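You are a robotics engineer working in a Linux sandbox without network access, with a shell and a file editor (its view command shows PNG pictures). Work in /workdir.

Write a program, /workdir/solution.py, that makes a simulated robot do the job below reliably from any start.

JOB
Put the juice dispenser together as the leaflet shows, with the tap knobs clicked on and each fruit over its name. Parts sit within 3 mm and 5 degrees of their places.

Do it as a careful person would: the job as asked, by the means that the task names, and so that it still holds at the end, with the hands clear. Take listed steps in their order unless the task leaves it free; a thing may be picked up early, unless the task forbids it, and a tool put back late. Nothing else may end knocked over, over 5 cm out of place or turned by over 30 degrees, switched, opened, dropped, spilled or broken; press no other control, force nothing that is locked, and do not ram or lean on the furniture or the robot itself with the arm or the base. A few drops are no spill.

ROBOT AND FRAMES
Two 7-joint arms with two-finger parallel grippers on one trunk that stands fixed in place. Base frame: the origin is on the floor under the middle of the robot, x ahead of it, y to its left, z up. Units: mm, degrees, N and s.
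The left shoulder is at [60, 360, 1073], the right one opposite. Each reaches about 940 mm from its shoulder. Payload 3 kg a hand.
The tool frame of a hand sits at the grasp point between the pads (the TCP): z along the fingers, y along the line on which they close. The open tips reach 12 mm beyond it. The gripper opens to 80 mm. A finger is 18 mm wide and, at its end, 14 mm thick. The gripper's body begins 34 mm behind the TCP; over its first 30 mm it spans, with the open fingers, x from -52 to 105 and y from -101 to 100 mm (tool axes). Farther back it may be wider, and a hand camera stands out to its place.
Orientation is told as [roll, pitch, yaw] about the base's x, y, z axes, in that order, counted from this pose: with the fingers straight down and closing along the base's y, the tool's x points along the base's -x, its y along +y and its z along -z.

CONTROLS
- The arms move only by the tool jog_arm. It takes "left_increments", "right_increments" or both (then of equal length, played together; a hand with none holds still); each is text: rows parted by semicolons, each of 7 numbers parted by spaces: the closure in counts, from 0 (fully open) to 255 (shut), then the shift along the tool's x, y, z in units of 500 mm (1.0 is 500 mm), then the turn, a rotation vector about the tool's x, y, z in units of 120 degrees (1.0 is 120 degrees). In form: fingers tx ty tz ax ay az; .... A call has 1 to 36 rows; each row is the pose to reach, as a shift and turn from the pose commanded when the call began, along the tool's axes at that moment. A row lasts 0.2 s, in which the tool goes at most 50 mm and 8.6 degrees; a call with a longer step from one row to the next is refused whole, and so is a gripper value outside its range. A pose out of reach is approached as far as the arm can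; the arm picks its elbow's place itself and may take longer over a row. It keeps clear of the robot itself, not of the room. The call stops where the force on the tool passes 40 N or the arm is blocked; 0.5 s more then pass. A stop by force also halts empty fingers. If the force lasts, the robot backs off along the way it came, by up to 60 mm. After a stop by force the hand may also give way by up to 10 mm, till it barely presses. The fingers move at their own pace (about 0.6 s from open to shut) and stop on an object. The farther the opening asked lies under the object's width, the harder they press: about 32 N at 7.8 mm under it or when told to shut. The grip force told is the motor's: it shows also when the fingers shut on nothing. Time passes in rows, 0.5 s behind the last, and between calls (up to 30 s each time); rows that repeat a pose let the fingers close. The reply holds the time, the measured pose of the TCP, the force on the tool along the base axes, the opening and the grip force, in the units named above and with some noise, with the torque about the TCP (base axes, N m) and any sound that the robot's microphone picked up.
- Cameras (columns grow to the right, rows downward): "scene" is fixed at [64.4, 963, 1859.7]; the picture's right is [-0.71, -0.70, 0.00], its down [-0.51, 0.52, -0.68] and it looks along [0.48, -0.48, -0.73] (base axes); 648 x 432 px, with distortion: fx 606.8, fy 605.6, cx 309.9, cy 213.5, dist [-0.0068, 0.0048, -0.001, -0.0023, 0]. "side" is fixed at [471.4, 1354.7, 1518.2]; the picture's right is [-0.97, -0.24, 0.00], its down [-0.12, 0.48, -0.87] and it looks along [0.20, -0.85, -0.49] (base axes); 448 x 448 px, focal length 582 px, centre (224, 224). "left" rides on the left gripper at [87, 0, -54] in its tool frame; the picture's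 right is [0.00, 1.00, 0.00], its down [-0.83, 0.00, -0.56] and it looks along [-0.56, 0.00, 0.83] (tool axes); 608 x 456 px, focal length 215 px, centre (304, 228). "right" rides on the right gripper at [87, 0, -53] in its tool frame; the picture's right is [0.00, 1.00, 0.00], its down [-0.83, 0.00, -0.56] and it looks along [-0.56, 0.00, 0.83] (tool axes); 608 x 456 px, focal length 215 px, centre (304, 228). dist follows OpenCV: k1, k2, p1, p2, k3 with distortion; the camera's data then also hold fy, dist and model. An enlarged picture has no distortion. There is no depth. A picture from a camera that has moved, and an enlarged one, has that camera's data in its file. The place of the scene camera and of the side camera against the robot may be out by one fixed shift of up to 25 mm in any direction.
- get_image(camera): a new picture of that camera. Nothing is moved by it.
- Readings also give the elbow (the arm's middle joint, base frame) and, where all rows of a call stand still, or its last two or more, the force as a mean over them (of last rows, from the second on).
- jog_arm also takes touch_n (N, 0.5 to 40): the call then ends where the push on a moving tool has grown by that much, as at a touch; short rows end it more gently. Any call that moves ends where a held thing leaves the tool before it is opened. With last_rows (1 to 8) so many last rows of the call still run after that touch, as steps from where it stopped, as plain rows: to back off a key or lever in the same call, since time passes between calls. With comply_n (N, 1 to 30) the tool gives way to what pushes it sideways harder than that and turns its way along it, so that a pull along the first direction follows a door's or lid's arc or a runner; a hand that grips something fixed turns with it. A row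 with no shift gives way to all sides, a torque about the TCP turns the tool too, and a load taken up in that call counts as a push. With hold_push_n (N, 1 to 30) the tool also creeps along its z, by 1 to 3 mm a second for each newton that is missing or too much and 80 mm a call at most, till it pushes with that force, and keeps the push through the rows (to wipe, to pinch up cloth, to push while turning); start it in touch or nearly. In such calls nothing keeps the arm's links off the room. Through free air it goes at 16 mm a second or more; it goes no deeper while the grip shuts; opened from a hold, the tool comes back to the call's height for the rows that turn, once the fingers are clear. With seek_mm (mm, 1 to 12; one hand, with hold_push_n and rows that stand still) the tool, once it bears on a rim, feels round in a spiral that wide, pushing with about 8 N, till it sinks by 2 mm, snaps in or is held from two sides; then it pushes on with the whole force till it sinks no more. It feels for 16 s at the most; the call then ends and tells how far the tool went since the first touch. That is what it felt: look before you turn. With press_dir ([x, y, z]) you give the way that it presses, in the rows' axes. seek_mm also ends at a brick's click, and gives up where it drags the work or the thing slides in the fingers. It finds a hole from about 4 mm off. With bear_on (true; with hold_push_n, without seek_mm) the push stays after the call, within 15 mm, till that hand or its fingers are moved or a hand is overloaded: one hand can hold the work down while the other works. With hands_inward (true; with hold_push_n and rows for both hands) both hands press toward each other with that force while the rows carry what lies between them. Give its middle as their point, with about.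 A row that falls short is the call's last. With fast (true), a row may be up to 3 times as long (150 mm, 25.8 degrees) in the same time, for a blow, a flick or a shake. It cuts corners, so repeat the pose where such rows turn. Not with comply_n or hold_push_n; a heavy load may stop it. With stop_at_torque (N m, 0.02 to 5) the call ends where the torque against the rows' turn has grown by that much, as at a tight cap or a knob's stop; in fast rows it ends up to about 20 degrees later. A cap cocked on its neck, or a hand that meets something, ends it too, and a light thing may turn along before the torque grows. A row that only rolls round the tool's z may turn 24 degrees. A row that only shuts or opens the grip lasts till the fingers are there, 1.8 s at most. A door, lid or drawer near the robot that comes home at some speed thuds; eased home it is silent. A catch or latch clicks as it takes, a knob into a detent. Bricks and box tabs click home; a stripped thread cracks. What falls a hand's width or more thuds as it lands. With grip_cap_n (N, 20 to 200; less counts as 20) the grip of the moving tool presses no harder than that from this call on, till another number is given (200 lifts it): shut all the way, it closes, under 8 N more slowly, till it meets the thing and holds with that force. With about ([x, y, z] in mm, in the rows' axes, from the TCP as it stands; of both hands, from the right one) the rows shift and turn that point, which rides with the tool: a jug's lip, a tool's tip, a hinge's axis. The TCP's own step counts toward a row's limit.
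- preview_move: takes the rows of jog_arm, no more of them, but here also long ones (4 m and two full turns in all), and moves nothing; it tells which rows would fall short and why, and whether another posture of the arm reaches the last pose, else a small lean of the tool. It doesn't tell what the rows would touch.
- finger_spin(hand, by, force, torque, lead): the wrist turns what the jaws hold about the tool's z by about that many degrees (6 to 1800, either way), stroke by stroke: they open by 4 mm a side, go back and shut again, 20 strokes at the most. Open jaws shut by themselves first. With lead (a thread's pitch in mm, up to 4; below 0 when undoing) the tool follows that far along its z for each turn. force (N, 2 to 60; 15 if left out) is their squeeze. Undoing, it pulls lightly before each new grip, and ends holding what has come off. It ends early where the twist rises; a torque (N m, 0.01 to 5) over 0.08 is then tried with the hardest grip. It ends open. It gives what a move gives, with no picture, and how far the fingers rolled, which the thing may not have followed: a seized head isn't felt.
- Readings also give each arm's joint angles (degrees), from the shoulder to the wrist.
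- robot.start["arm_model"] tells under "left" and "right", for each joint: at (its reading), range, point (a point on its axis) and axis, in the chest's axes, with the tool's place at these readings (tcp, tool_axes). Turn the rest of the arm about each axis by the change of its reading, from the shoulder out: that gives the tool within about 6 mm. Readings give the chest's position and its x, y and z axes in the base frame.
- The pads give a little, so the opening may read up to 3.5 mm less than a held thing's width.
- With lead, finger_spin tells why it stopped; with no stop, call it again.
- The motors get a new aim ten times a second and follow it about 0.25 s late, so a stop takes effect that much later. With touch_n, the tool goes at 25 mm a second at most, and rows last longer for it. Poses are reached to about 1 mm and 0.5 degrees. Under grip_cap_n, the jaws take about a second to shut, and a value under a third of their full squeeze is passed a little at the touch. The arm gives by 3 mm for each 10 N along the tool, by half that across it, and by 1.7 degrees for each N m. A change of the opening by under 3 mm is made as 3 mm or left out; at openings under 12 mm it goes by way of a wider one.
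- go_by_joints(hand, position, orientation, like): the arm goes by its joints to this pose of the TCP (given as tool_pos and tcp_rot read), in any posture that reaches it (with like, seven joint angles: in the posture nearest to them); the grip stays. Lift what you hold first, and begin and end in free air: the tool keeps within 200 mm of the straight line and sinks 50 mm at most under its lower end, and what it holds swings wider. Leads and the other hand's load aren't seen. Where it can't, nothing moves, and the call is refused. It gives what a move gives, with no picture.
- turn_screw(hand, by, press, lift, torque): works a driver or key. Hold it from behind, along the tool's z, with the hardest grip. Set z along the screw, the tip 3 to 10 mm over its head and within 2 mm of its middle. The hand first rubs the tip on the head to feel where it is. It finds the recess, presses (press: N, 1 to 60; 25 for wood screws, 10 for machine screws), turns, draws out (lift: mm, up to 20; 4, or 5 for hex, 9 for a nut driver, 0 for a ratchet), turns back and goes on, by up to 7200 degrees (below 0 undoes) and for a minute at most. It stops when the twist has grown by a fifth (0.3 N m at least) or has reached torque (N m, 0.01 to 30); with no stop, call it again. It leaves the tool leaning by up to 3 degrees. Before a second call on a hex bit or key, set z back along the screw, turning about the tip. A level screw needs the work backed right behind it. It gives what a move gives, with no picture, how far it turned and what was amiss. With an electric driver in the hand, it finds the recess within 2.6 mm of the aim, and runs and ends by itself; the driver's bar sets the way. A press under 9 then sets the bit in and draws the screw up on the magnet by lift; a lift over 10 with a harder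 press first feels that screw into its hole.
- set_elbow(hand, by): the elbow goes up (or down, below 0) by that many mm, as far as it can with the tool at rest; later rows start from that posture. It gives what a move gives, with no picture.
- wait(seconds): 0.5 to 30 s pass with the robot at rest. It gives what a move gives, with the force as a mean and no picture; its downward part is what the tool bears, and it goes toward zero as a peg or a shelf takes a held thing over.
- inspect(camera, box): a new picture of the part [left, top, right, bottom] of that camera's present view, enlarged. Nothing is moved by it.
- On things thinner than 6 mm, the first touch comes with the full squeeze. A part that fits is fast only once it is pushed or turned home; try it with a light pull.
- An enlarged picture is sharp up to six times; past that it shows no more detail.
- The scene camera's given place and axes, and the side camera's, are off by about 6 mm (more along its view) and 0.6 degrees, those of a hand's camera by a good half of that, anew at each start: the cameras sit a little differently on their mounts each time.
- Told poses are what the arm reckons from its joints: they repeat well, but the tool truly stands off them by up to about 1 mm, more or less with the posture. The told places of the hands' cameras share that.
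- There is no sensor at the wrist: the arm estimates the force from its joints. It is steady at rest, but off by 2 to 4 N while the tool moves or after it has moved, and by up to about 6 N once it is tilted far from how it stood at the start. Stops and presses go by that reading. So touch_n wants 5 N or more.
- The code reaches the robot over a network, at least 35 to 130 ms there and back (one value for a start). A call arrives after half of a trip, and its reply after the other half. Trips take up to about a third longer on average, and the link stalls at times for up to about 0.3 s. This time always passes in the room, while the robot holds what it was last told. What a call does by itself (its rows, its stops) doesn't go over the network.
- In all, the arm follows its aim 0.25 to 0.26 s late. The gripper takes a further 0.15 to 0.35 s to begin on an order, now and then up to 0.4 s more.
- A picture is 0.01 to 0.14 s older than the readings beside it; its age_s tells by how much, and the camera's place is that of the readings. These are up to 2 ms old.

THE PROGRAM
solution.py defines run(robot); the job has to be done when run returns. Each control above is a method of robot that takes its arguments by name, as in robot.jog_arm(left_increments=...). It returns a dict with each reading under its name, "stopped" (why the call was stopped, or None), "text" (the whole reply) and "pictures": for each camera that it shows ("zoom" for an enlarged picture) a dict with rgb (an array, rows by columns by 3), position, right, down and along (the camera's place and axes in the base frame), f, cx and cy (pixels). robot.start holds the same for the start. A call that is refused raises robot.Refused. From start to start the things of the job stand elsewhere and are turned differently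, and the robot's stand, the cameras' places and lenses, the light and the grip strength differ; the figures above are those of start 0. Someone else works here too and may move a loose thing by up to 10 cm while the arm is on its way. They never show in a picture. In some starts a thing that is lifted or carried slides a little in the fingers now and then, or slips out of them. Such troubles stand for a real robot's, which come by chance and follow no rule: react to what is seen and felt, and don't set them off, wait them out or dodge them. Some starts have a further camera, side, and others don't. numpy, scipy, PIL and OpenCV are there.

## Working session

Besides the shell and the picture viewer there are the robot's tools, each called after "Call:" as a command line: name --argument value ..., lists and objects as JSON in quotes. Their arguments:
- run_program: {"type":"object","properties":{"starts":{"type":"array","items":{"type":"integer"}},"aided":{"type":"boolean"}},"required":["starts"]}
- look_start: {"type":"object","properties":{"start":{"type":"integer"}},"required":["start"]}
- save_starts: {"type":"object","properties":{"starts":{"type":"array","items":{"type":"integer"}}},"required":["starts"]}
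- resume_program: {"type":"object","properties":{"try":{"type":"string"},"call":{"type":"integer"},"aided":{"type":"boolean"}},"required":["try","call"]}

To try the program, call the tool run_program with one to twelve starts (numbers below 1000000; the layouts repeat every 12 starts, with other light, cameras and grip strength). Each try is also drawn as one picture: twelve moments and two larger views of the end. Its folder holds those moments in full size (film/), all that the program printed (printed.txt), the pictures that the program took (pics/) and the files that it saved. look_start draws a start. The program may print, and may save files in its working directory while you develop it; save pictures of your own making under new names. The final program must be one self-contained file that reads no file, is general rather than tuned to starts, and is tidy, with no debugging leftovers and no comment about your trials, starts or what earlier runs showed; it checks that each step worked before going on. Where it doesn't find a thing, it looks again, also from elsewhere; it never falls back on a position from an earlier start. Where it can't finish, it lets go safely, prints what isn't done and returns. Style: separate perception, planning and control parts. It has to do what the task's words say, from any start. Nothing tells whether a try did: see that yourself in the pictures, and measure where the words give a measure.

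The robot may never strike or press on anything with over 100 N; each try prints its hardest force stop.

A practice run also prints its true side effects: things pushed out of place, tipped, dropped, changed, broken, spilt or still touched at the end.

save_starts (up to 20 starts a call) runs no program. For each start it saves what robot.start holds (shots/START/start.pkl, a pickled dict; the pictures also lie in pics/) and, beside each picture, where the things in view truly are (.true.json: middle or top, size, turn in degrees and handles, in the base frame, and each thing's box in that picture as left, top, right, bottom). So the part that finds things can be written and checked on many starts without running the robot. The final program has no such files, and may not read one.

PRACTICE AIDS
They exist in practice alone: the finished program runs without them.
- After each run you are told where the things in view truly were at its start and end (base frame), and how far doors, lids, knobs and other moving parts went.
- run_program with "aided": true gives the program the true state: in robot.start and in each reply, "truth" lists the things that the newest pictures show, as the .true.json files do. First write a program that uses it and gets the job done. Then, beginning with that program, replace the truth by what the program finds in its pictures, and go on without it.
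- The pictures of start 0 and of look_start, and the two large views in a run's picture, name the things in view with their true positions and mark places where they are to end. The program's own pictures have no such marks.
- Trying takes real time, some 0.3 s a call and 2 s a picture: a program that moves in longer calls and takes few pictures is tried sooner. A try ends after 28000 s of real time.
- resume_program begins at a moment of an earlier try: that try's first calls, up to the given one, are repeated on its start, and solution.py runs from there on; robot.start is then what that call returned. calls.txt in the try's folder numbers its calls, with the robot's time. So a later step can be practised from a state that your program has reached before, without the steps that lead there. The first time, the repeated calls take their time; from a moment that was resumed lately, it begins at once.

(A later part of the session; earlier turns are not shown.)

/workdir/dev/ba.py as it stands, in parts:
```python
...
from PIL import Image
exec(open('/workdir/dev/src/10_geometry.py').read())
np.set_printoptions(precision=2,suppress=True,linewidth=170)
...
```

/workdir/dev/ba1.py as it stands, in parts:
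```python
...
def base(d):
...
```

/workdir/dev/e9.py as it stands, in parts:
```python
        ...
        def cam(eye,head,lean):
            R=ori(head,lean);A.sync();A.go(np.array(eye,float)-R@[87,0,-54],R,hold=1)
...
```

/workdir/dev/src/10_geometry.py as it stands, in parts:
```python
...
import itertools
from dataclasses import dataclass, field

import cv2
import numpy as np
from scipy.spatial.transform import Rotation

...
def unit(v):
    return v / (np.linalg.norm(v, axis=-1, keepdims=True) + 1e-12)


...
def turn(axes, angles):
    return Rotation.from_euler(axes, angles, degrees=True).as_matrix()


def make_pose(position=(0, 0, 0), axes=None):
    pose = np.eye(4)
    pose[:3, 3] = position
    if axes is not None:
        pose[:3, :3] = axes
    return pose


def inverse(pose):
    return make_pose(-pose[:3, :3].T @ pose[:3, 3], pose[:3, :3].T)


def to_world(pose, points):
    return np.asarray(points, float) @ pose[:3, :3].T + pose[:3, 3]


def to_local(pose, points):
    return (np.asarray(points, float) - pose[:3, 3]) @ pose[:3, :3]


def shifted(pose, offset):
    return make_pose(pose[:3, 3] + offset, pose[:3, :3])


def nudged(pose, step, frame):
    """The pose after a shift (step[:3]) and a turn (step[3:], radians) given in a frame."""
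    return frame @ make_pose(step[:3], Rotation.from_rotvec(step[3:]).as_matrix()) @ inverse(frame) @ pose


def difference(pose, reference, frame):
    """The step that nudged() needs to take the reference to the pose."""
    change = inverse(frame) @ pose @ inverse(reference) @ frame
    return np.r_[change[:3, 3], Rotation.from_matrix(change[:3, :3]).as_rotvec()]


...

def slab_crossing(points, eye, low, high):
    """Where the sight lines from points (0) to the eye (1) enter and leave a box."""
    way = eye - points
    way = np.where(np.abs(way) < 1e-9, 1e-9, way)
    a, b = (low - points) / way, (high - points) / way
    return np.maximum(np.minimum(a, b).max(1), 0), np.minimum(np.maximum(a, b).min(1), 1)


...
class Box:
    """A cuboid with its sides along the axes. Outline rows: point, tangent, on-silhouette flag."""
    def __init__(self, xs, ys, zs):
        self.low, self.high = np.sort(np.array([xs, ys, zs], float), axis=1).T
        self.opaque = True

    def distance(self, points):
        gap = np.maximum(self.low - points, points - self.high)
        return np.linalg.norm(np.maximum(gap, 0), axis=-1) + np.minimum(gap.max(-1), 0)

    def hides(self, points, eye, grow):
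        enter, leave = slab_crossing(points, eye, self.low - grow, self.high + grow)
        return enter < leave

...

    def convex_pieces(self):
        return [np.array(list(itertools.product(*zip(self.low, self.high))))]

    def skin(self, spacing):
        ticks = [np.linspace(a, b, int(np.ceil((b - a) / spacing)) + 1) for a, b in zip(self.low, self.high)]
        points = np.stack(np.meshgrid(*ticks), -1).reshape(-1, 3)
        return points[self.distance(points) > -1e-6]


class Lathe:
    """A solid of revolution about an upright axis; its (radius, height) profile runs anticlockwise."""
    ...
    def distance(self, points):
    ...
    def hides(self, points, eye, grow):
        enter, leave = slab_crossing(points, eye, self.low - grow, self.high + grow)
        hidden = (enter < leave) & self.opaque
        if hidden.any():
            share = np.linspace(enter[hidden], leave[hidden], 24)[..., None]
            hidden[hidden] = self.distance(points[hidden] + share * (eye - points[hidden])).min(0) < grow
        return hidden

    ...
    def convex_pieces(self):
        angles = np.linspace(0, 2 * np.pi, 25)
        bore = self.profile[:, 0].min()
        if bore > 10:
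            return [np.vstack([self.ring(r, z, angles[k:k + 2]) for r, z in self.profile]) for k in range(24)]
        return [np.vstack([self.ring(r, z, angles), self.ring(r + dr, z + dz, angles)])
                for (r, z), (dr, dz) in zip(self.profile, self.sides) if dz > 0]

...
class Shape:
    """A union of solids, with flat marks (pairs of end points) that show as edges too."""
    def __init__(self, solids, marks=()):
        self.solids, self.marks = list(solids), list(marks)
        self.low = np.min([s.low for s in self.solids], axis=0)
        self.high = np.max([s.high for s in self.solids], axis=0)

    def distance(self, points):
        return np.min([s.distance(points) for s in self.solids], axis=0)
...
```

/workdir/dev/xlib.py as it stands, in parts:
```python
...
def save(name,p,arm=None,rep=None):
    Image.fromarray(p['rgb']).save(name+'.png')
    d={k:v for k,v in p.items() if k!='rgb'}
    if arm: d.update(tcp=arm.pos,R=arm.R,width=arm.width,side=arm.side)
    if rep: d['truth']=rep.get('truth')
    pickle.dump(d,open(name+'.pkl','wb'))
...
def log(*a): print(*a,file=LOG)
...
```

```bash
cd /workdir; python3 - <<'EOF'
s=open('dev/src/10_geometry.py').read()
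# drop unused pieces, add cached skins
a=s.index('    def convex_pieces(self):\n        return [np.array(list');b=s.index('    def skin(self, spacing):\n        ticks')
s=s[:a]+s[b:]
a=s.index('    def convex_pieces(self):');b=s.index('    def skin(self, spacing):\n        rings')
s=s[:a]+s[b:]
s=s.replace('''        points = np.stack(np.meshgrid(*ticks), -1).reshape(-1, 3)
        return points[self.distance(points) > -1e-6]
''','''        return np.vstack([lattice(*(t[[0, -1]] if k == face else t for k, t in enumerate(ticks)))
                          for face in range(3)])
''')
s=s.replace('''def slab_crossing(''','''def lattice(*ticks):
    return np.stack(np.meshgrid(*ticks, indexing="ij"), -1).reshape(-1, len(ticks))


def slab_crossing(''')
s=s.replace('''        self.opaque = True

''','''
''')
s=s.replace('''from dataclasses import dataclass, field
''','''from dataclasses import dataclass, field
from functools import cached_property, lru_cache
''').replace('''from scipy.spatial''','''from scipy.optimize import least_squares
from scipy.spatial''')
s=s.replace('''        self.high = np.max([s.high for s in self.solids], axis=0)
''','''        self.high = np.max([s.high for s in self.solids], axis=0)
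        self.middle, self.span = (self.low + self.high) / 2, (self.high - self.low).max()
''')
s+='''
    @lru_cache(maxsize=None)
    def skin(self, spacing):
        return np.vstack([s.skin(spacing) for s in self.solids])
'''
open('dev/src/10_geometry.py','w').write(s)
EOF
cat > dev/src/20_models.py <<'EOF'
# ======================================================================================
# Models. A part's origin is under its middle; the base's is on the table between its posts.
# ======================================================================================

STATION = 72.0
LABEL_MIDDLE = (-72.2, 82.5)
PAD_HALF_WIDTH, PAD_TIP, PAD_MIDDLE = 9.0, 12.0, 2.5
FULL_OPENING = 80.0
NOMINAL_MOUNT = make_pose([86.8, 0, -53.2], turn("YZ", [-34.23, 90]))


def base_shape():
    solids = [Box((-72.7, 72.7), (-145.5, 145.5), (124, 129.4)),
              Box((-72.1, 71), (-144.4, 144.4), (0, 126)),
              Box((-162.7, -71), (-144.4, 144.4), (0, 5.5))]
    marks = []
    for y in (STATION, -STATION):
        solids.append(Lathe([(0, 129), (20, 129), (20, 173), (14, 180), (3, 180), (3, 195), (1.8, 196.5),
                             (0, 196.5)], (0, y)))
        solids.append(Box((-160, -156.5), (y - 30, y + 30), (5, 11.5)))
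        for side in (1, -1):
            solids.append(Box((-160, -71), (y + side * 29, y + side * 32.5), (5, 11.5)))
            solids.append(Box((-72, -62), (y + side * 8.5, y + side * 13.5), (129, 140)))
        x, z = LABEL_MIDDLE
        corners = [(x, y + 42.55 * a, z + 25 * b) for a, b in ((1, 1), (1, -1), (-1, -1), (-1, 1))]
        marks += zip(corners, corners[1:] + corners[:1])
    return Shape(solids, marks)


def grid_shape():
    sides = [Box((-36, 36), (side * 24, side * 21.7), (0, 28)) for side in (1, -1)]
    ends = [Box((end * 36, end * 33.7), (-22, 22), (12, 28)) for end in (1, -1)]
    slats = [Box((8.68 * k - 2, 8.68 * k + 2), (-22, 22), (22.5, 28)) for k in range(-3, 4)]
    return Shape(sides + ends + slats)


def paddle_shape():
    solids = [Lathe([(0, 31), (11, 31), (11, 49.5), (7, 54.5), (7, 97.5), (5, 100), (0, 100)])]
    for side, (inner, heights) in itertools.product((1, -1), [(10, (34, 46)), (24, (0, 35))]):
        radial = (side * inner, side * 36)
        solids += [Box(radial, (-1.5, 1.5), heights), Box((-1.5, 1.5), radial, heights)]
    return Shape(solids)


def bowl_shape():
    return Shape([Lathe([(56.5, 0), (59.5, 0), (59.5, 125), (56.5, 125)], opaque=False),
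                  Lathe([(6.9, 0), (13, 0), (13, 44), (8.4, 44), (6.9, 42.5)], (-95, 0)),
                  Box((-84, -58), (-6.3, 6.3), (0, 35))])


def turned(*profile):
    return Shape([Lathe(profile)])


@lru_cache(maxsize=None)
def jaws_shape(opening):
    """Palm and fingers in the tool frame."""
    solids = [Box((-22, 22), (-102, 102), (-70, -34))]
    for side in (1, -1):
        inner = opening / 2
        solids += [Box((-PAD_HALF_WIDTH, PAD_HALF_WIDTH), (side * inner, side * (inner + 14.5)), (-7, PAD_TIP)),
                   Box((-10, 10), (side * (inner + 8), side * (inner + 21)), (-16, -7)),
                   Box((-11, 11), (side * (inner + 10), side * (inner + 27)), (-34, -16))]
    return Shape(solids)


@lru_cache(maxsize=None)
def hand_shape(opening):
    """The jaws with the gripper's body, its camera and the last link."""
    return Shape(jaws_shape(opening).solids + [
        Box((-31, 31), (-102, 102), (-118, -70)), Box((-52, -31), (-17, 17), (-84, -46)),
        Box((72, 112), (-15, 15), (-90, -47)), Box((22, 76), (-12, 12), (-110, -62)),
        Lathe([(0, -300), (48, -300), (48, -150), (92, -150), (92, -118), (0, -118)])])


def pad_edges():
    """The dark pads' borders as the hand's own camera sees them with the jaws wide open."""
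    marks = []
    for side in (1, -1):
        marks += [((9, side * 49.2, -7), (9, side * 49.2, 8)),
                  ((9, side * 48.2, -7), (-9, side * 48.2, -7)),
                  ((-9, side * 40.5, -7), (-9, side * 48, -7))]
    return Shape([Box((0, 0), (0, 0), (0, 0))], marks)


BASE = base_shape()
PADS = pad_edges()
SHAPES = dict(
    pan=Shape([Box((-40, 40), (-28, 28), (0.5, 21.5))]),
    grid=grid_shape(),
    seal=turned((21.3, 0), (26.5, 0), (28, 1.5), (28, 10), (26, 12), (21.8, 12), (20.3, 10.5), (20.3, 1.5)),
    bearing=turned((4.3, 0), (6.2, 0), (7, 0.8), (7, 14.7), (6, 16), (4.3, 16), (3.2, 14.8), (3.2, 1.2)),
    bowl=bowl_shape(), paddle=paddle_shape(),
    piston=turned((0, 0), (5, 0), (6.6, 2), (6.6, 34), (11, 34), (11, 44.5), (3, 44.5), (3, 53.5), (1.8, 55), (0, 55)),
    knob=turned((0, 0), (12, 0), (12, 11), (14, 13), (14, 21.2), (9.3, 25.3), (0, 25.5)),
    lid=turned((0, 0), (52, 0), (56, 7), (62, 7), (62, 10), (15, 13), (15, 33), (7.3, 33), (5.35, 31), (5.35, 15), (0, 15)),
    lime=turned((0, 0), (5, 0), (5, 18), (10, 18), (16.5, 24), (17.6, 36), (13.2, 45.3), (5, 50), (0, 51)),
    mango=turned((0, 0), (5, 0), (5, 18), (10, 18), (16.5, 25), (18.2, 39), (14, 52), (5, 58.5), (0, 59)),
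    block=Shape([Box((-42, 42), (-16, 16), (0, 36))]))
EOF
cat > dev/src/30_edges.py <<'EOF'
# ======================================================================================
# Perception: pictures and edges
# ======================================================================================


@dataclass
class Camera:
    """What is known of a hand's camera: its pose in the tool frame and how it shows grey."""

    mount: np.ndarray = field(default_factory=NOMINAL_MOUNT.copy)
    grey: np.ndarray = field(default_factory=lambda: np.ones(3))


class View:
    """A picture with its camera's pose (x right, y down, z along the view) and the hand in it."""

    def __init__(self, picture, camera, tool_position, opening):
        axes = Rotation.from_matrix(np.transpose([picture[key] for key in ("right", "down", "along")]))
        self.tool = make_pose(tool_position, axes.as_matrix() @ NOMINAL_MOUNT[:3, :3].T)
        self.camera, self.opening = camera, round(opening)
        self.focal, self.centre = picture["f"], np.array([picture["cx"], picture["cy"]]) - 0.5
        self.rgb = cv2.GaussianBlur(np.asarray(picture["rgb"], np.float32), (0, 0), 0.8)
        self.size = np.array(self.rgb.shape[1::-1])

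    @property
    def pose(self):
        return self.tool @ self.camera.mount

    @property
    def eye(self):
        return self.pose[:3, 3]

    def scale(self, point):
        """Pixels per millimetre at a point."""
        return self.focal / max(to_local(self.pose, point)[2], 60.0)

    def project(self, points):
        local = to_local(self.pose, points)
        return self.centre + self.focal * local[..., :2] / np.maximum(local[..., 2:], 1.0)

    def rays(self, pixels):
        flat = (np.asarray(pixels, float) - self.centre) / self.focal
        return unit(np.concatenate([flat, np.ones_like(flat[..., :1])], -1) @ self.pose[:3, :3].T)

    def on_level(self, pixels, height):
        rays = self.rays(pixels)
        return self.eye + rays * (height - self.eye[2]) / np.minimum(rays[..., 2:], -1e-3)

    def covers(self, pixels, margin=0):
        return np.all((pixels >= margin) & (pixels <= self.size - 1 - margin), axis=-1)

    def hidden(self, points, blockers):
        """Which points lie behind the hand itself or one of the (shape, pose) blockers."""
        hidden = jaws_shape(self.opening).hides(to_local(self.tool, points), self.camera.mount[:3, 3], 0.8)
        for shape, pose in blockers:
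            hidden |= shape.hides(to_local(pose, points), to_local(pose, self.eye), -0.3)
        return hidden

    @cached_property
    def grain(self):
        """Cosine and sine of twice the edge direction at each pixel, fading out where it is flat."""
        gx, gy = (cv2.Sobel(self.rgb, cv2.CV_32F, *order, scale=1 / 8) for order in ((1, 0), (0, 1)))
        xx, xy, yy = (cv2.GaussianBlur((a * b).sum(2), (0, 0), 1.0) for a, b in ((gx, gx), (gx, gy), (gy, gy)))
        return np.dstack([xx - yy, 2 * xy]) / (xx + yy + 60)[..., None]


def sample(image, pixels, border=cv2.BORDER_CONSTANT):
    """Values of an image at a two-dimensional array of pixels."""
    pixels = np.asarray(pixels, np.float32)
    return cv2.remap(image, pixels[..., 0], pixels[..., 1], cv2.INTER_LINEAR, borderMode=border)


class Outline:
    """The edges of a posed shape that a view should show, and where they turn up in it."""

    GAP = 4.0

    def __init__(self, view, shape, pose, blockers=()):
        self.view = view
        self.scale = view.scale(to_world(pose, shape.middle))
        rows = shape.outline(to_local(pose, view.eye), self.GAP / self.scale)
        points = to_world(pose, rows[:, :3])
        keep = view.covers(view.project(points), 3) & (to_local(view.pose, points)[:, 2] > 15)
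        if shape is not PADS:
            keep[keep] = ~view.hidden(points[keep], blockers)
        self.points, self.outer = points[keep], rows[keep, 6] > 0
        self.shown = self.outer.sum() / max(rows[:, 6].sum(), 1)
        self.pixels = view.project(self.points)
        along = unit(view.project(self.points + 0.05 * rows[keep, 3:6] @ pose[:3, :3].T) - self.pixels)
        self.normals = along[:, ::-1] * [1, -1]

    def best_shift(self, reach):
        """The shift in pixels, within reach mm, that lays the outline best on like-directed edges."""
        if not len(self.points):
            return np.zeros(2)
        ticks = np.linspace(-1, 1, 41) * reach * self.scale
        shifts = lattice(ticks, ticks)
        some = slice(None, None, len(self.points) // 300 + 1)
        nx, ny = self.normals[some].T
        grain = cv2.GaussianBlur(self.view.grain, (0, 0), max(ticks[1] - ticks[0], 1.0))
        merit = (sample(grain, shifts[:, None] + self.pixels[some]) * np.c_[nx * nx - ny * ny, 2 * nx * ny])
        return shifts[merit.sum((1, 2)).argmax()]

    def jacobian(self, frame):
        """How many pixels each edge moves along its normal for a step of nudged() in the frame."""
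        local = to_local(self.view.pose, self.points)
        inward = -(self.normals * local[:, :2]).sum(1) / local[:, 2]
        slopes = np.c_[self.normals, inward] * self.view.focal / local[:, 2:]
        slopes = slopes @ self.view.pose[:3, :3].T @ frame[:3, :3]
        return np.hstack([slopes, np.cross(to_local(frame, self.points), slopes)])

    def match(self, reach):
        """Offset of the likeliest edge within reach pixels of each sample, and a weight for it."""
        if not len(self.points):
            return np.zeros(0), np.zeros(0)
        across = np.arange(-reach - 2, reach + 3)
        colours = sample(self.view.rgb, self.pixels[:, None] + across[:, None] * self.normals[:, None],
                         cv2.BORDER_REPLICATE)
        strength = np.linalg.norm(colours[:, 2:] - colours[:, :-2], axis=2) / 2
        steps = across[2:-2]
        before, here, after = strength[:, :-2], strength[:, 1:-1], strength[:, 2:]
        merit = np.sqrt(here) * (here >= before) * (here >= after) * np.exp(-(steps / reach) ** 2)
        pick = (np.arange(len(merit)), merit.argmax(1))
        bend = np.minimum(before[pick] - 2 * here[pick] + after[pick], -1e-3)
        offsets = steps[pick[1]] + np.clip((before[pick] - after[pick]) / (2 * bend), -0.5, 0.5)
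        return offsets, np.clip((here[pick] - 2.5) / 6, 0, 1) * (merit[pick] > 0)

    def support(self):
        """The share of the silhouette that lies on a like-directed edge of the picture."""
        if self.outer.sum() < 6:
            return 0.0
        slack = max(1.5, 0.5 * self.scale)
        offsets, weights = self.match(int(slack) + 2)
        nx, ny = self.normals.T
        grain = unit(sample(self.view.grain, [self.pixels + offsets[:, None] * self.normals])[0])
        aligned = grain[:, 0] * (nx * nx - ny * ny) + grain[:, 1] * 2 * nx * ny > 0.7
        return ((np.abs(offsets) < slack) & (weights > 0.1) & aligned)[self.outer].mean()


def slide(view, shape, pose, reach, blockers=()):
    """The pose moved on its level, by up to reach mm, to where the shape's outline fits best."""
    middle = to_world(pose, shape.middle)
    pixel = view.project(middle) + Outline(view, shape, pose, blockers).best_shift(reach)
    return shifted(pose, view.on_level(pixel, middle[2]) - middle)


def fit(views, shape, guess, spread, reach, blockers=(), frame=None):
    """Draw a pose onto the edges that lie within reach mm of its outline.

    spread gives how far it may plausibly shift along and turn about the frame's three axes.
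    """
    frame = make_pose(to_world(guess, shape.middle)) if frame is None else frame
    firmness = 1 / np.maximum(np.r_[spread[:3], np.radians(spread[3:])], 1e-6) ** 2
    pose = guess
    for share in (1, 1, 0.6, 0.4, 0.25, 0):
        matrix, vector = np.diag(firmness), -firmness * difference(pose, guess, frame)
        for view in views:
            outline = Outline(view, shape, pose, blockers)
            pixels = int(max(share * reach, 0.5) * outline.scale) + 2
            offsets, weights = outline.match(pixels)
            weights = weights / (1 + (3 * offsets / pixels) ** 2) / max(1.0, 0.5 * outline.scale) ** 2
            jacobian = outline.jacobian(frame)
            matrix += jacobian.T @ (weights[:, None] * jacobian)
            vector += jacobian.T @ (weights * offsets)
        pose = nudged(pose, np.linalg.solve(matrix, vector), frame)
    return pose
EOF
cat > dev/dv.py <<'EOF'
import sys,pickle,glob,json,time,os
os.environ['OMP_NUM_THREADS']='1'
from PIL import Image
for f in sorted(glob.glob('/workdir/dev/src/*.py')): exec(compile(open(f).read(),f,'exec'))
np.set_printoptions(precision=2,suppress=True,linewidth=190)
def ld(n):
    d=pickle.load(open(n+'.pkl','rb'));d['rgb']=np.array(Image.open(n+'.png').convert('RGB'));return d
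def LV(n,cam):
    p=ld(n);v=View(p,cam,p['tcp'],p['width']);v.truth=p.get('truth');v.meta=p;return v
def draw(v,items,k=1,blockers=()):
    im=cv2.resize(np.clip(v.rgb,0,255).astype(np.uint8),None,fx=k,fy=k,interpolation=cv2.INTER_CUBIC)
    for sh,pose in items:
        o=Outline(v,sh,pose,blockers)
        for p,f in zip(o.pixels,o.outer): cv2.circle(im,(int(round(((p[0]+.5)*k-.5)*8)),int(round(((p[1]+.5)*k-.5)*8))),7,(255,0,255) if f else (0,255,255),-1,cv2.LINE_AA,3)
    return im
def mont(ims,n,out='/tmp/m.png',size=(1600,1200)):
    h=max(i.shape[0] for i in ims);w=max(i.shape[1] for i in ims);M=Image.new('RGB',(w*n,h*((len(ims)+n-1)//n)))
    for k,i in enumerate(ims): M.paste(Image.fromarray(i),(k%n*w,k//n*h))
    M.thumbnail(size);M.save(out)
Y0={s:0 if s in(1,2,4,10) else 200 if s==7 else 100 for s in range(12)}
def six(p,ref=np.eye(4),frame=None):
    d=difference(p,ref,ref if frame is None else frame);d[3:]=np.degrees(d[3:]);return d
EOF
cat > dev/c1.py <<'EOF'
exec(open('/workdir/dev/dv.py').read())
def solve(views,seen,cam,base,ts):
    m0=cam.mount;fr=base@make_pose([-40,0,90])
    def un(x): return nudged(m0,x[:6],np.eye(4)),nudged(base,np.r_[x[6:9],0,0,x[9]],fr)
    def res(x):
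        m,b=un(x);return np.concatenate([difference(v.tool@m@s,b,fr)/np.r_[[.4]*3,[np.radians(.1)]*3] for v,s in zip(views,seen)]+[x[:3]/ts])
    r=least_squares(res,np.zeros(10),x_scale=[1]*3+[.01]*3+[1]*3+[.01]);cam.mount,b=un(r.x);return b,r.fun
out={};ims=[]
for s in(0,1,3,5,6,7,8,11):
  for h in 'lr':
    t=time.time();cam=Camera();R=f'/workdir/runs/011_start{s}/{h}';true=make_pose([775,Y0[s],740])
    vs=[LV(R+k,cam) for k in 'ABC'];seen=[];sup=[]
    for v in vs:
        p=slide(v,BASE,true,25);p=fit([v],BASE,p,[20,20,20,1,1,1],7);p=fit([v],BASE,p,[20,20,20,1,1,1],2);seen.append(inverse(v.pose)@p);sup.append(Outline(v,BASE,p).support())
    b,r=solve(vs,seen,cam,true,10)
    fv=[LV(R+k,cam) for k in('Fa','Fb')];T=fv[0].tool
    p=fit(fv,PADS,T,[3,3,3,0,0,0],2.5,frame=T);d=six(p,T)[:3]
    cam.mount=shifted(cam.mount,-d);b2,r2=solve(vs,seen,cam,b,.01)
    print(s,h,np.array(sup),'base',six(b,true)[[0,1,2,5]],'%.1f'%np.abs(r).max(),'pads',d,np.array([Outline(v,PADS,T).support() for v in fv]),'base2',six(b2,true)[[0,1,2,5]],'%.1f'%np.abs(r2).max(),'m',six(cam.mount,NOMINAL_MOUNT),'%.1f'%(time.time()-t))
    out[s,h]=cam.mount,b2
    if s==0: ims+=[draw(v,[(BASE,b2)]) for v in vs[:1]]+[draw(v,[(PADS,T)]) for v in fv]
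pickle.dump(out,open('/workdir/dev/cal.pkl','wb'));mont(ims,3,size=(1400,900))
EOF
python3 dev/c1.py
```

```text
0 l [0.81 0.88 0.89] base [-0.52 -1.45 -0.52 -0.16] 1.6 pads [-0.33  0.15  1.19] [0.95 1.  ] base2 [-0.76 -1.33  0.7  -0.15] 1.9 m [ 0.25  1.52  5.39 -0.06 -0.28  0.08] 0.9
0 r [0.81 0.89 0.86] base [ 0.29  0.01 -2.59 -0.  ] 1.6 pads [-0.48 -0.13  3.09] [1. 1.] base2 [-0.24 -0.27  0.47 -0.03] 1.6 m [ 2.82  0.7  -8.26  0.14  0.22 -0.17] 0.9
1 l [0.75 0.9  0.89] base [-0.27 -0.57  0.28 -0.08] 2.2 pads [-0.17  0.22  0.53] [0.99 1.  ] base2 [-0.33 -0.41  0.85 -0.03] 2.3 m [-3.29 -1.93 -0.94  0.13  0.04  0.21] 0.9
1 r [0.75 0.89 0.88] base [-0.52  0.54 -0.72  0.24] 1.0 pads [-0.27 -0.29  1.33] [1.   0.97] base2 [-0.73  0.29  0.64  0.18] 1.1 m [ 1.53  5.64  5.5   0.27  0.04 -0.05] 0.9
3 l [0.76 0.87 0.91] base [-0.3  -1.14 -0.89 -0.12] 1.3 pads [-0.4   0.23  1.91] [0.98 1.  ] base2 [-0.66 -0.94  1.03 -0.08] 1.5 m [ 1.4   3.45 -0.5   0.08  0.1   0.21] 0.9
3 r [0.76 0.87 0.88] base [ 0.09 -0.68 -0.25 -0.09] 1.6 pads [-0.07  0.    1.14] [0.99 0.97] base2 [-0.1  -0.78  0.85 -0.1 ] 1.5 m [-2.16  1.69 -5.52  0.07 -0.32  0.19] 0.9
5 l [0.79 0.89 0.9 ] base [-0.51 -0.01 -0.07  0.09] 2.0 pads [-0.29 -0.21  0.65] [0.99 0.99] base2 [-0.73 -0.14  0.58  0.01] 2.2 m [ 0.34  2.39 -3.88  0.29  0.02  0.29] 0.9
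5 r [0.76 0.87 0.86] base [ 0.34  0.42 -1.07  0.06] 2.3 pads [-0.22 -0.24  2.21] [1.   0.99] base2 [ 0.01  0.1   1.1  -0.01] 2.3 m [-0.05 -1.39 -5.89  0.33 -0.13 -0.31] 0.9
6 l [0.75 0.88 0.89] base [ 0.18 -0.4  -0.58  0.09] 2.4 pads [-0.39  0.06  1.53] [0.98 1.  ] base2 [-0.16 -0.33  0.97  0.08] 2.7 m [-2.7  -0.02 -1.14  0.13 -0.24  0.07] 0.9
6 r [0.81 0.89 0.84] base [-0.46  1.96 -1.84  0.31] 2.2 pads [-0.3  -0.44  3.17] [1. 1.] base2 [-0.91  1.44  1.29  0.18] 2.2 m [ 1.49  1.08 -4.89  0.23 -0.01 -0.1 ] 0.9
7 l [0.81 0.88 0.87] base [-0.09 -0.67 -0.54  0.05] 1.8 pads [-0.16 -0.    1.53] [0.98 0.99] base2 [-0.43 -0.68  0.93  0.03] 1.7 m [ 1.79  0.5   0.87  0.06  0.28 -0.01] 0.8
7 r [0.76 0.89 0.88] base [-0.19  0.47 -1.99  0.25] 1.5 pads [-0.09 -0.26  2.79] [1. 1.] base2 [-0.54 -0.02  0.71  0.13] 1.6 m [-2.2   5.65  4.09 -0.32 -0.3   0.03] 0.8
8 l [0.82 0.88 0.9 ] base [-0.26 -0.56 -0.86 -0.15] 2.1 pads [-0.33  0.08  1.39] [0.98 1.  ] base2 [-0.55 -0.48  0.54 -0.15] 2.3 m [ 2.81  4.18 -0.57  0.08  0.33  0.38] 0.8
8 r [0.79 0.91 0.88] base [ 1.28 -0.85  0.24 -0.2 ] 3.4 pads [-0.36 -0.08  1.89] [1.   0.98] base2 [ 0.94 -1.    2.12 -0.21] 3.5 m [ 0.94 -0.61 -7.67 -0.04 -0.23  0.52] 0.8
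11 l [0.79 0.91 0.91] base [ 0.23 -0.11 -0.06  0.18] 1.8 pads [-0.16 -0.04  1.47] [0.97 1.  ] base2 [-0.09 -0.11  1.35  0.16] 1.7 m [-1.22  5.29 -4.01 -0.03 -0.3   0.25] 0.8
11 r [0.79 0.89 0.87] base [-0.43 -0.29 -1.35  0.13] 1.5 pads [-0.06 -0.16  1.39] [1. 1.] base2 [-0.62 -0.51  0.    0.07] 1.7 m [ 0.61  2.33 -3.59 -0.03 -0.18 -0.11] 0.8
```

View /tmp/m.png

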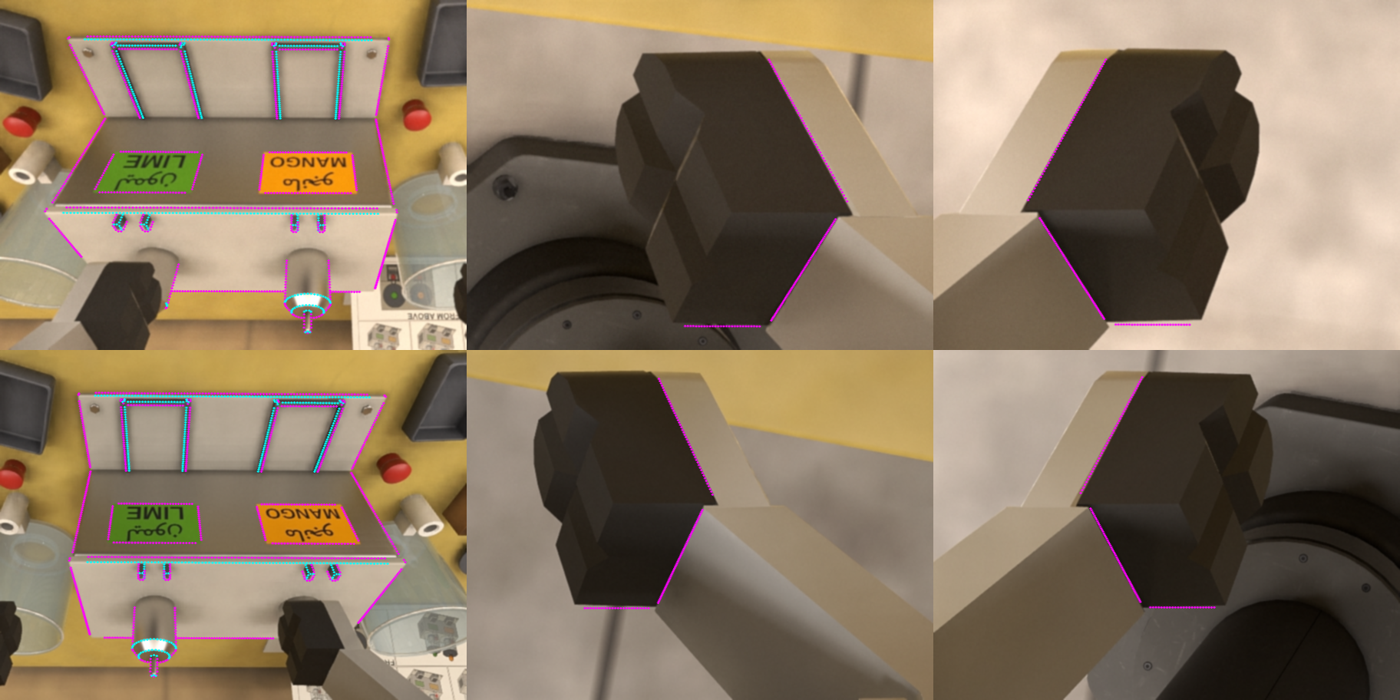

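```bash
cd /workdir; python3 - <<'EOF'
s=open('dev/src/20_models.py').read()
s=s.replace('''        marks += [((9, side * 49.2, -7), (9, side * 49.2, 8)),
                  ((9, side * 48.2, -7), (-9, side * 48.2, -7)),
                  ((-9, side * 40.5, -7), (-9, side * 48, -7))]''','''        marks += [((8.8, side * 49.25, -6), (8.8, side * 49.25, 9)),
                  ((8.8, side * 48.15, -6.1), (-8.8, side * 48.15, -6.1)),
                  ((-8.8, side * 40.5, -6.1), (-8.8, side * 48, -6.1))]''').replace('9.0, 12.0, 2.5','9.0, 12.0, 3.0')
open('dev/src/20_models.py','w').write(s)
EOF
python3 dev/c1.py | cut -c55-150 | head -16
cat > dev/c2.py <<'EOF'
exec(open('/workdir/dev/dv.py').read())
CAL=pickle.load(open('/workdir/dev/cal.pkl','rb'))
def truths(s):
    T={}
    for f in glob.glob(f'/workdir/shots/{s}/pics/*.true.json'):
        d=json.load(open(f));d=d if isinstance(d,list) else d.get('things',d)
        for t in d: T[t['name'],tuple(t['centre'])]=t
    out=[];y0=Y0[s]
    for t in T.values():
        n=t['name'].split()[-1]
        if n in('topper','piston'): continue
        c=t['centre'];out.append((n,make_pose([c[0]+(24 if n=='bowl' else 0),c[1],740],turn('z',t['yaw']+90))))
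    for k in(1,-1): out+=[('block',make_pose([735,y0+k*305,740])),('piston',make_pose([713,y0+k*305,742])),('lime' if k>0 else 'mango',make_pose([757,y0+k*305,758]))]
    return out
def views(s,h,names):
    cam=Camera(CAL[s,h][0]);R=f'/workdir/runs/011_start{s}/{h}';w=LV(R+'W',cam);cam.grey=np.median(w.rgb[-22:-4,200:400].reshape(-1,3),0)
    vs=[LV(R+k,cam) for k in names]
    for v in vs: v.tool=make_pose([775,Y0[s],740])@inverse(CAL[s,h][1])@v.tool
    return vs
if __name__=='__main__':
  S={}
  for s,h in CAL:
    A,C,D,E=views(s,h,'ACDE');B=make_pose([775,Y0[s],740])
    top=np.median(sample(A.rgb,[A.project(to_world(B,lattice(np.linspace(-150,-100,6),np.linspace(-25,25,6),[6])))])[0],0)
    tab=np.median(D.rgb.reshape(-1,3),0)
    print(s,h,A.camera.grey.round(),top.round(),tab.round(),end=' | ' if h=='l' else '\n')
    f=lambda c:np.c_[np.log((c[:,0]+4)/(c[:,1]+4)*top[1]/top[0]),np.log((c[:,1]+4)/(c[:,2]+4)*top[2]/top[1]),c.max(1)/top.max()]
    S.setdefault('table',[]).append(f(tab[None]))
    for k,n in((1,'Lmango'),(-1,'Llime')): S.setdefault(n,[]).append(f(sample(A.rgb,[A.project(to_world(B,lattice([-72],k*72+np.array([-39,39]),np.linspace(62,103,9))))])[0]))
    for n,p in truths(s):
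        for v in(D,E):
            P=SHAPES[n].skin(2.);P=P[~SHAPES[n].hides(P,to_local(p,v.eye),-.2)];P=to_world(p,P);px=v.project(P)
            if v.covers(px).all() and not v.hidden(P,[]).any(): S.setdefault(n,[]).append(f(sample(v.rgb,[px[::len(px)//500+1]])[0]))
    c=E.rgb.reshape(-1,3);S.setdefault('knob',[]).append(f(c[(c[:,0]>2.3*c[:,1])]))
  for n,a in S.items():
    a=np.vstack(a);print(n.ljust(8),*[np.percentile(a[:,k],[3,25,50,75,97]) for k in range(3)])
EOF
python3 dev/c2.py
```

```text
6 pads [-0.22  0.15  0.24] [0.95 1.  ] base2 [-0.56 -1.36 -0.22 -0.14] 1.9 m [ 0.23  1.07  6.24 
6 pads [-0.41 -0.13  2.11] [1. 1.] base2 [-0.08 -0.19 -0.48 -0.02] 1.6 m [ 2.81  0.2  -7.41  0.1
2 pads [-0.08  0.22 -0.43] [0.99 1.  ] base2 [-0.15 -0.46 -0.09 -0.04] 2.4 m [-3.29 -2.4  -0.09 
0 pads [-0.18 -0.29  0.36] [1.   0.98] base2 [-0.54  0.35 -0.3   0.18] 1.2 m [ 1.53  5.16  6.36 
3 pads [-0.31  0.23  0.94] [0.98 1.  ] base2 [-0.46 -0.97  0.1  -0.08] 1.5 m [1.39 2.98 0.35 0.0
6 pads [0.01 0.   0.17] [1.   0.98] base2 [ 0.06 -0.7  -0.09 -0.09] 1.6 m [-2.17  1.21 -4.67  0.
0 pads [-0.2  -0.21 -0.32] [0.99 1.  ] base2 [-0.53 -0.17 -0.36  0.01] 2.2 m [ 0.32  1.91 -3.02 
3 pads [-0.13 -0.24  1.23] [1.   0.99] base2 [0.18 0.18 0.17 0.  ] 2.3 m [-0.05 -1.87 -5.04  0.3
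4 pads [-0.3   0.06  0.57] [0.99 1.  ] base2 [ 0.04 -0.35  0.04  0.08] 2.7 m [-2.72 -0.49 -0.29 
2 pads [-0.22 -0.44  2.2 ] [1. 1.] base2 [-0.74  1.53  0.35  0.19] 2.2 m [ 1.48  0.6  -4.04  0.2
8 pads [-0.05 -0.    0.57] [0.97 1.  ] base2 [-0.22 -0.68  0.    0.04] 1.7 m [ 1.76  0.04  1.72 
5 pads [ 0.01 -0.26  1.82] [1. 1.] base2 [-0.38  0.08 -0.23  0.14] 1.6 m [-2.21  5.18  4.95 -0.3
1 pads [-0.23  0.08  0.42] [0.99 1.  ] base2 [-0.35 -0.51 -0.39 -0.14] 2.4 m [2.8  3.71 0.29 0.0
4 pads [-0.28 -0.08  0.91] [1.   0.98] base2 [ 1.11 -0.92  1.18 -0.2 ] 3.5 m [ 0.93 -1.1  -6.82 
.8 pads [-0.07 -0.04  0.49] [0.97 1.  ] base2 [ 0.11 -0.13  0.41  0.17] 1.8 m [-1.24  4.82 -3.14
.5 pads [ 0.02 -0.15  0.42] [1. 1.] base2 [-0.45 -0.43 -0.94  0.08] 1.7 m [ 0.6   1.85 -2.74 -0.
0 l [153. 134. 111.] [191. 172. 149.] [200. 165.  94.] | 0 r [133. 122. 108.] [179. 166. 148.] [163. 136.  74.]
1 l [134. 127. 119.] [157. 155. 148.] [162. 145.  93.] | 1 r [141. 139. 134.] [169. 169. 164.] [177. 160. 103.]
3 l [159. 151. 149.] [182. 174. 165.] [197. 170. 105.] | 3 r [144. 134. 128.] [187. 176. 166.] [169. 143.  85.]
5 l [175. 168. 164.] [191. 184. 174.] [189. 165. 106.] | 5 r [106.  99.  93.] [168. 161. 150.] [153. 131.  75.]
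6 l [151. 143. 141.] [164. 158. 152.] [158. 138.  86.] | 6 r [146. 132. 124.] [185. 172. 162.] [163. 136.  80.]
7 l [210. 189. 174.] [197. 184. 169.] [216. 185. 110.] | 7 r [150. 135. 118.] [171. 160. 144.] [154. 133.  75.]
8 l [138. 129. 124.] [164. 155. 144.] [171. 146.  91.] | 8 r [136. 136. 133.] [183. 185. 178.] [163. 149.  91.]
11 l [196. 175. 155.] [225. 206. 181.] [218. 186. 113.] | 11 r [191. 164. 145.] [253. 227. 202.] [193. 160.  89.]
table    [0.07 0.08 0.1  0.1  0.1 ] [0.36 0.4  0.42 0.45 0.47] [0.82 0.9  0.97 1.04 1.09]
Lmango   [0.24 0.36 0.37 0.38 0.39] [1.29 1.86 1.92 1.99 2.14] [1.01 1.16 1.21 1.28 1.32]
Llime    [-0.52 -0.51 -0.5  -0.49 -0.47] [1.17 1.2  1.21 1.23 1.27] [0.66 0.72 0.75 0.79 0.84]
pan      [-0.05 -0.03  0.    0.07  0.12] [-0.12 -0.1  -0.05  0.17  0.44] [0.16 0.32 0.42 0.53 0.87]
grid     [-0.07 -0.    0.02  0.06  0.1 ] [-0.06 -0.01  0.03  0.14  0.31] [0.36 0.65 0.93 1.14 1.35]
seal     [-0.55 -0.48 -0.28 -0.07  0.05] [-0.57 -0.53 -0.4  -0.13  0.21] [0.33 0.55 0.7  0.88 1.11]
bearing  [-0.01  0.06  0.09  0.12  0.27] [-0.06  0.09  0.33  0.45  0.64] [0.06 0.27 0.4  0.6  0.97]
paddle   [-0.03  0.03  0.06  0.09  0.14] [-0.02  0.07  0.16  0.29  0.44] [0.65 0.86 1.   1.13 1.37]
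lid      [-0.04 -0.03 -0.02 -0.01  0.07] [-0.11 -0.1  -0.09 -0.08  0.22] [0.28 0.45 0.53 0.6  0.76]
block    [-0.44  0.18  0.23  0.27  0.38] [0.06 0.38 0.46 0.54 1.71] [0.47 0.66 0.77 0.86 1.3 ]
piston   [-0.06  0.05  0.17  0.27  0.32] [-0.08  0.03  0.17  0.28  0.4 ] [0.43 0.56 0.65 0.78 1.36]
lime     [-0.48 -0.45 -0.37 -0.18  0.07] [0.49 0.74 0.96 1.13 1.24] [0.53 0.7  0.82 0.91 1.07]
knob     [0.74 0.87 1.05 1.14 1.21] [-0.01  0.07  0.14  0.2   0.57] [0.63 0.89 1.   1.09 1.22]
bowl     [-0.03 -0.    0.02  0.04  0.08] [-0.01  0.07  0.13  0.22  0.39] [0.52 0.72 0.82 0.92 1.12]
mango    [0.22 0.32 0.36 0.4  0.49] [0.56 0.85 1.18 1.72 2.25] [0.69 0.94 1.1  1.24 1.43]
```

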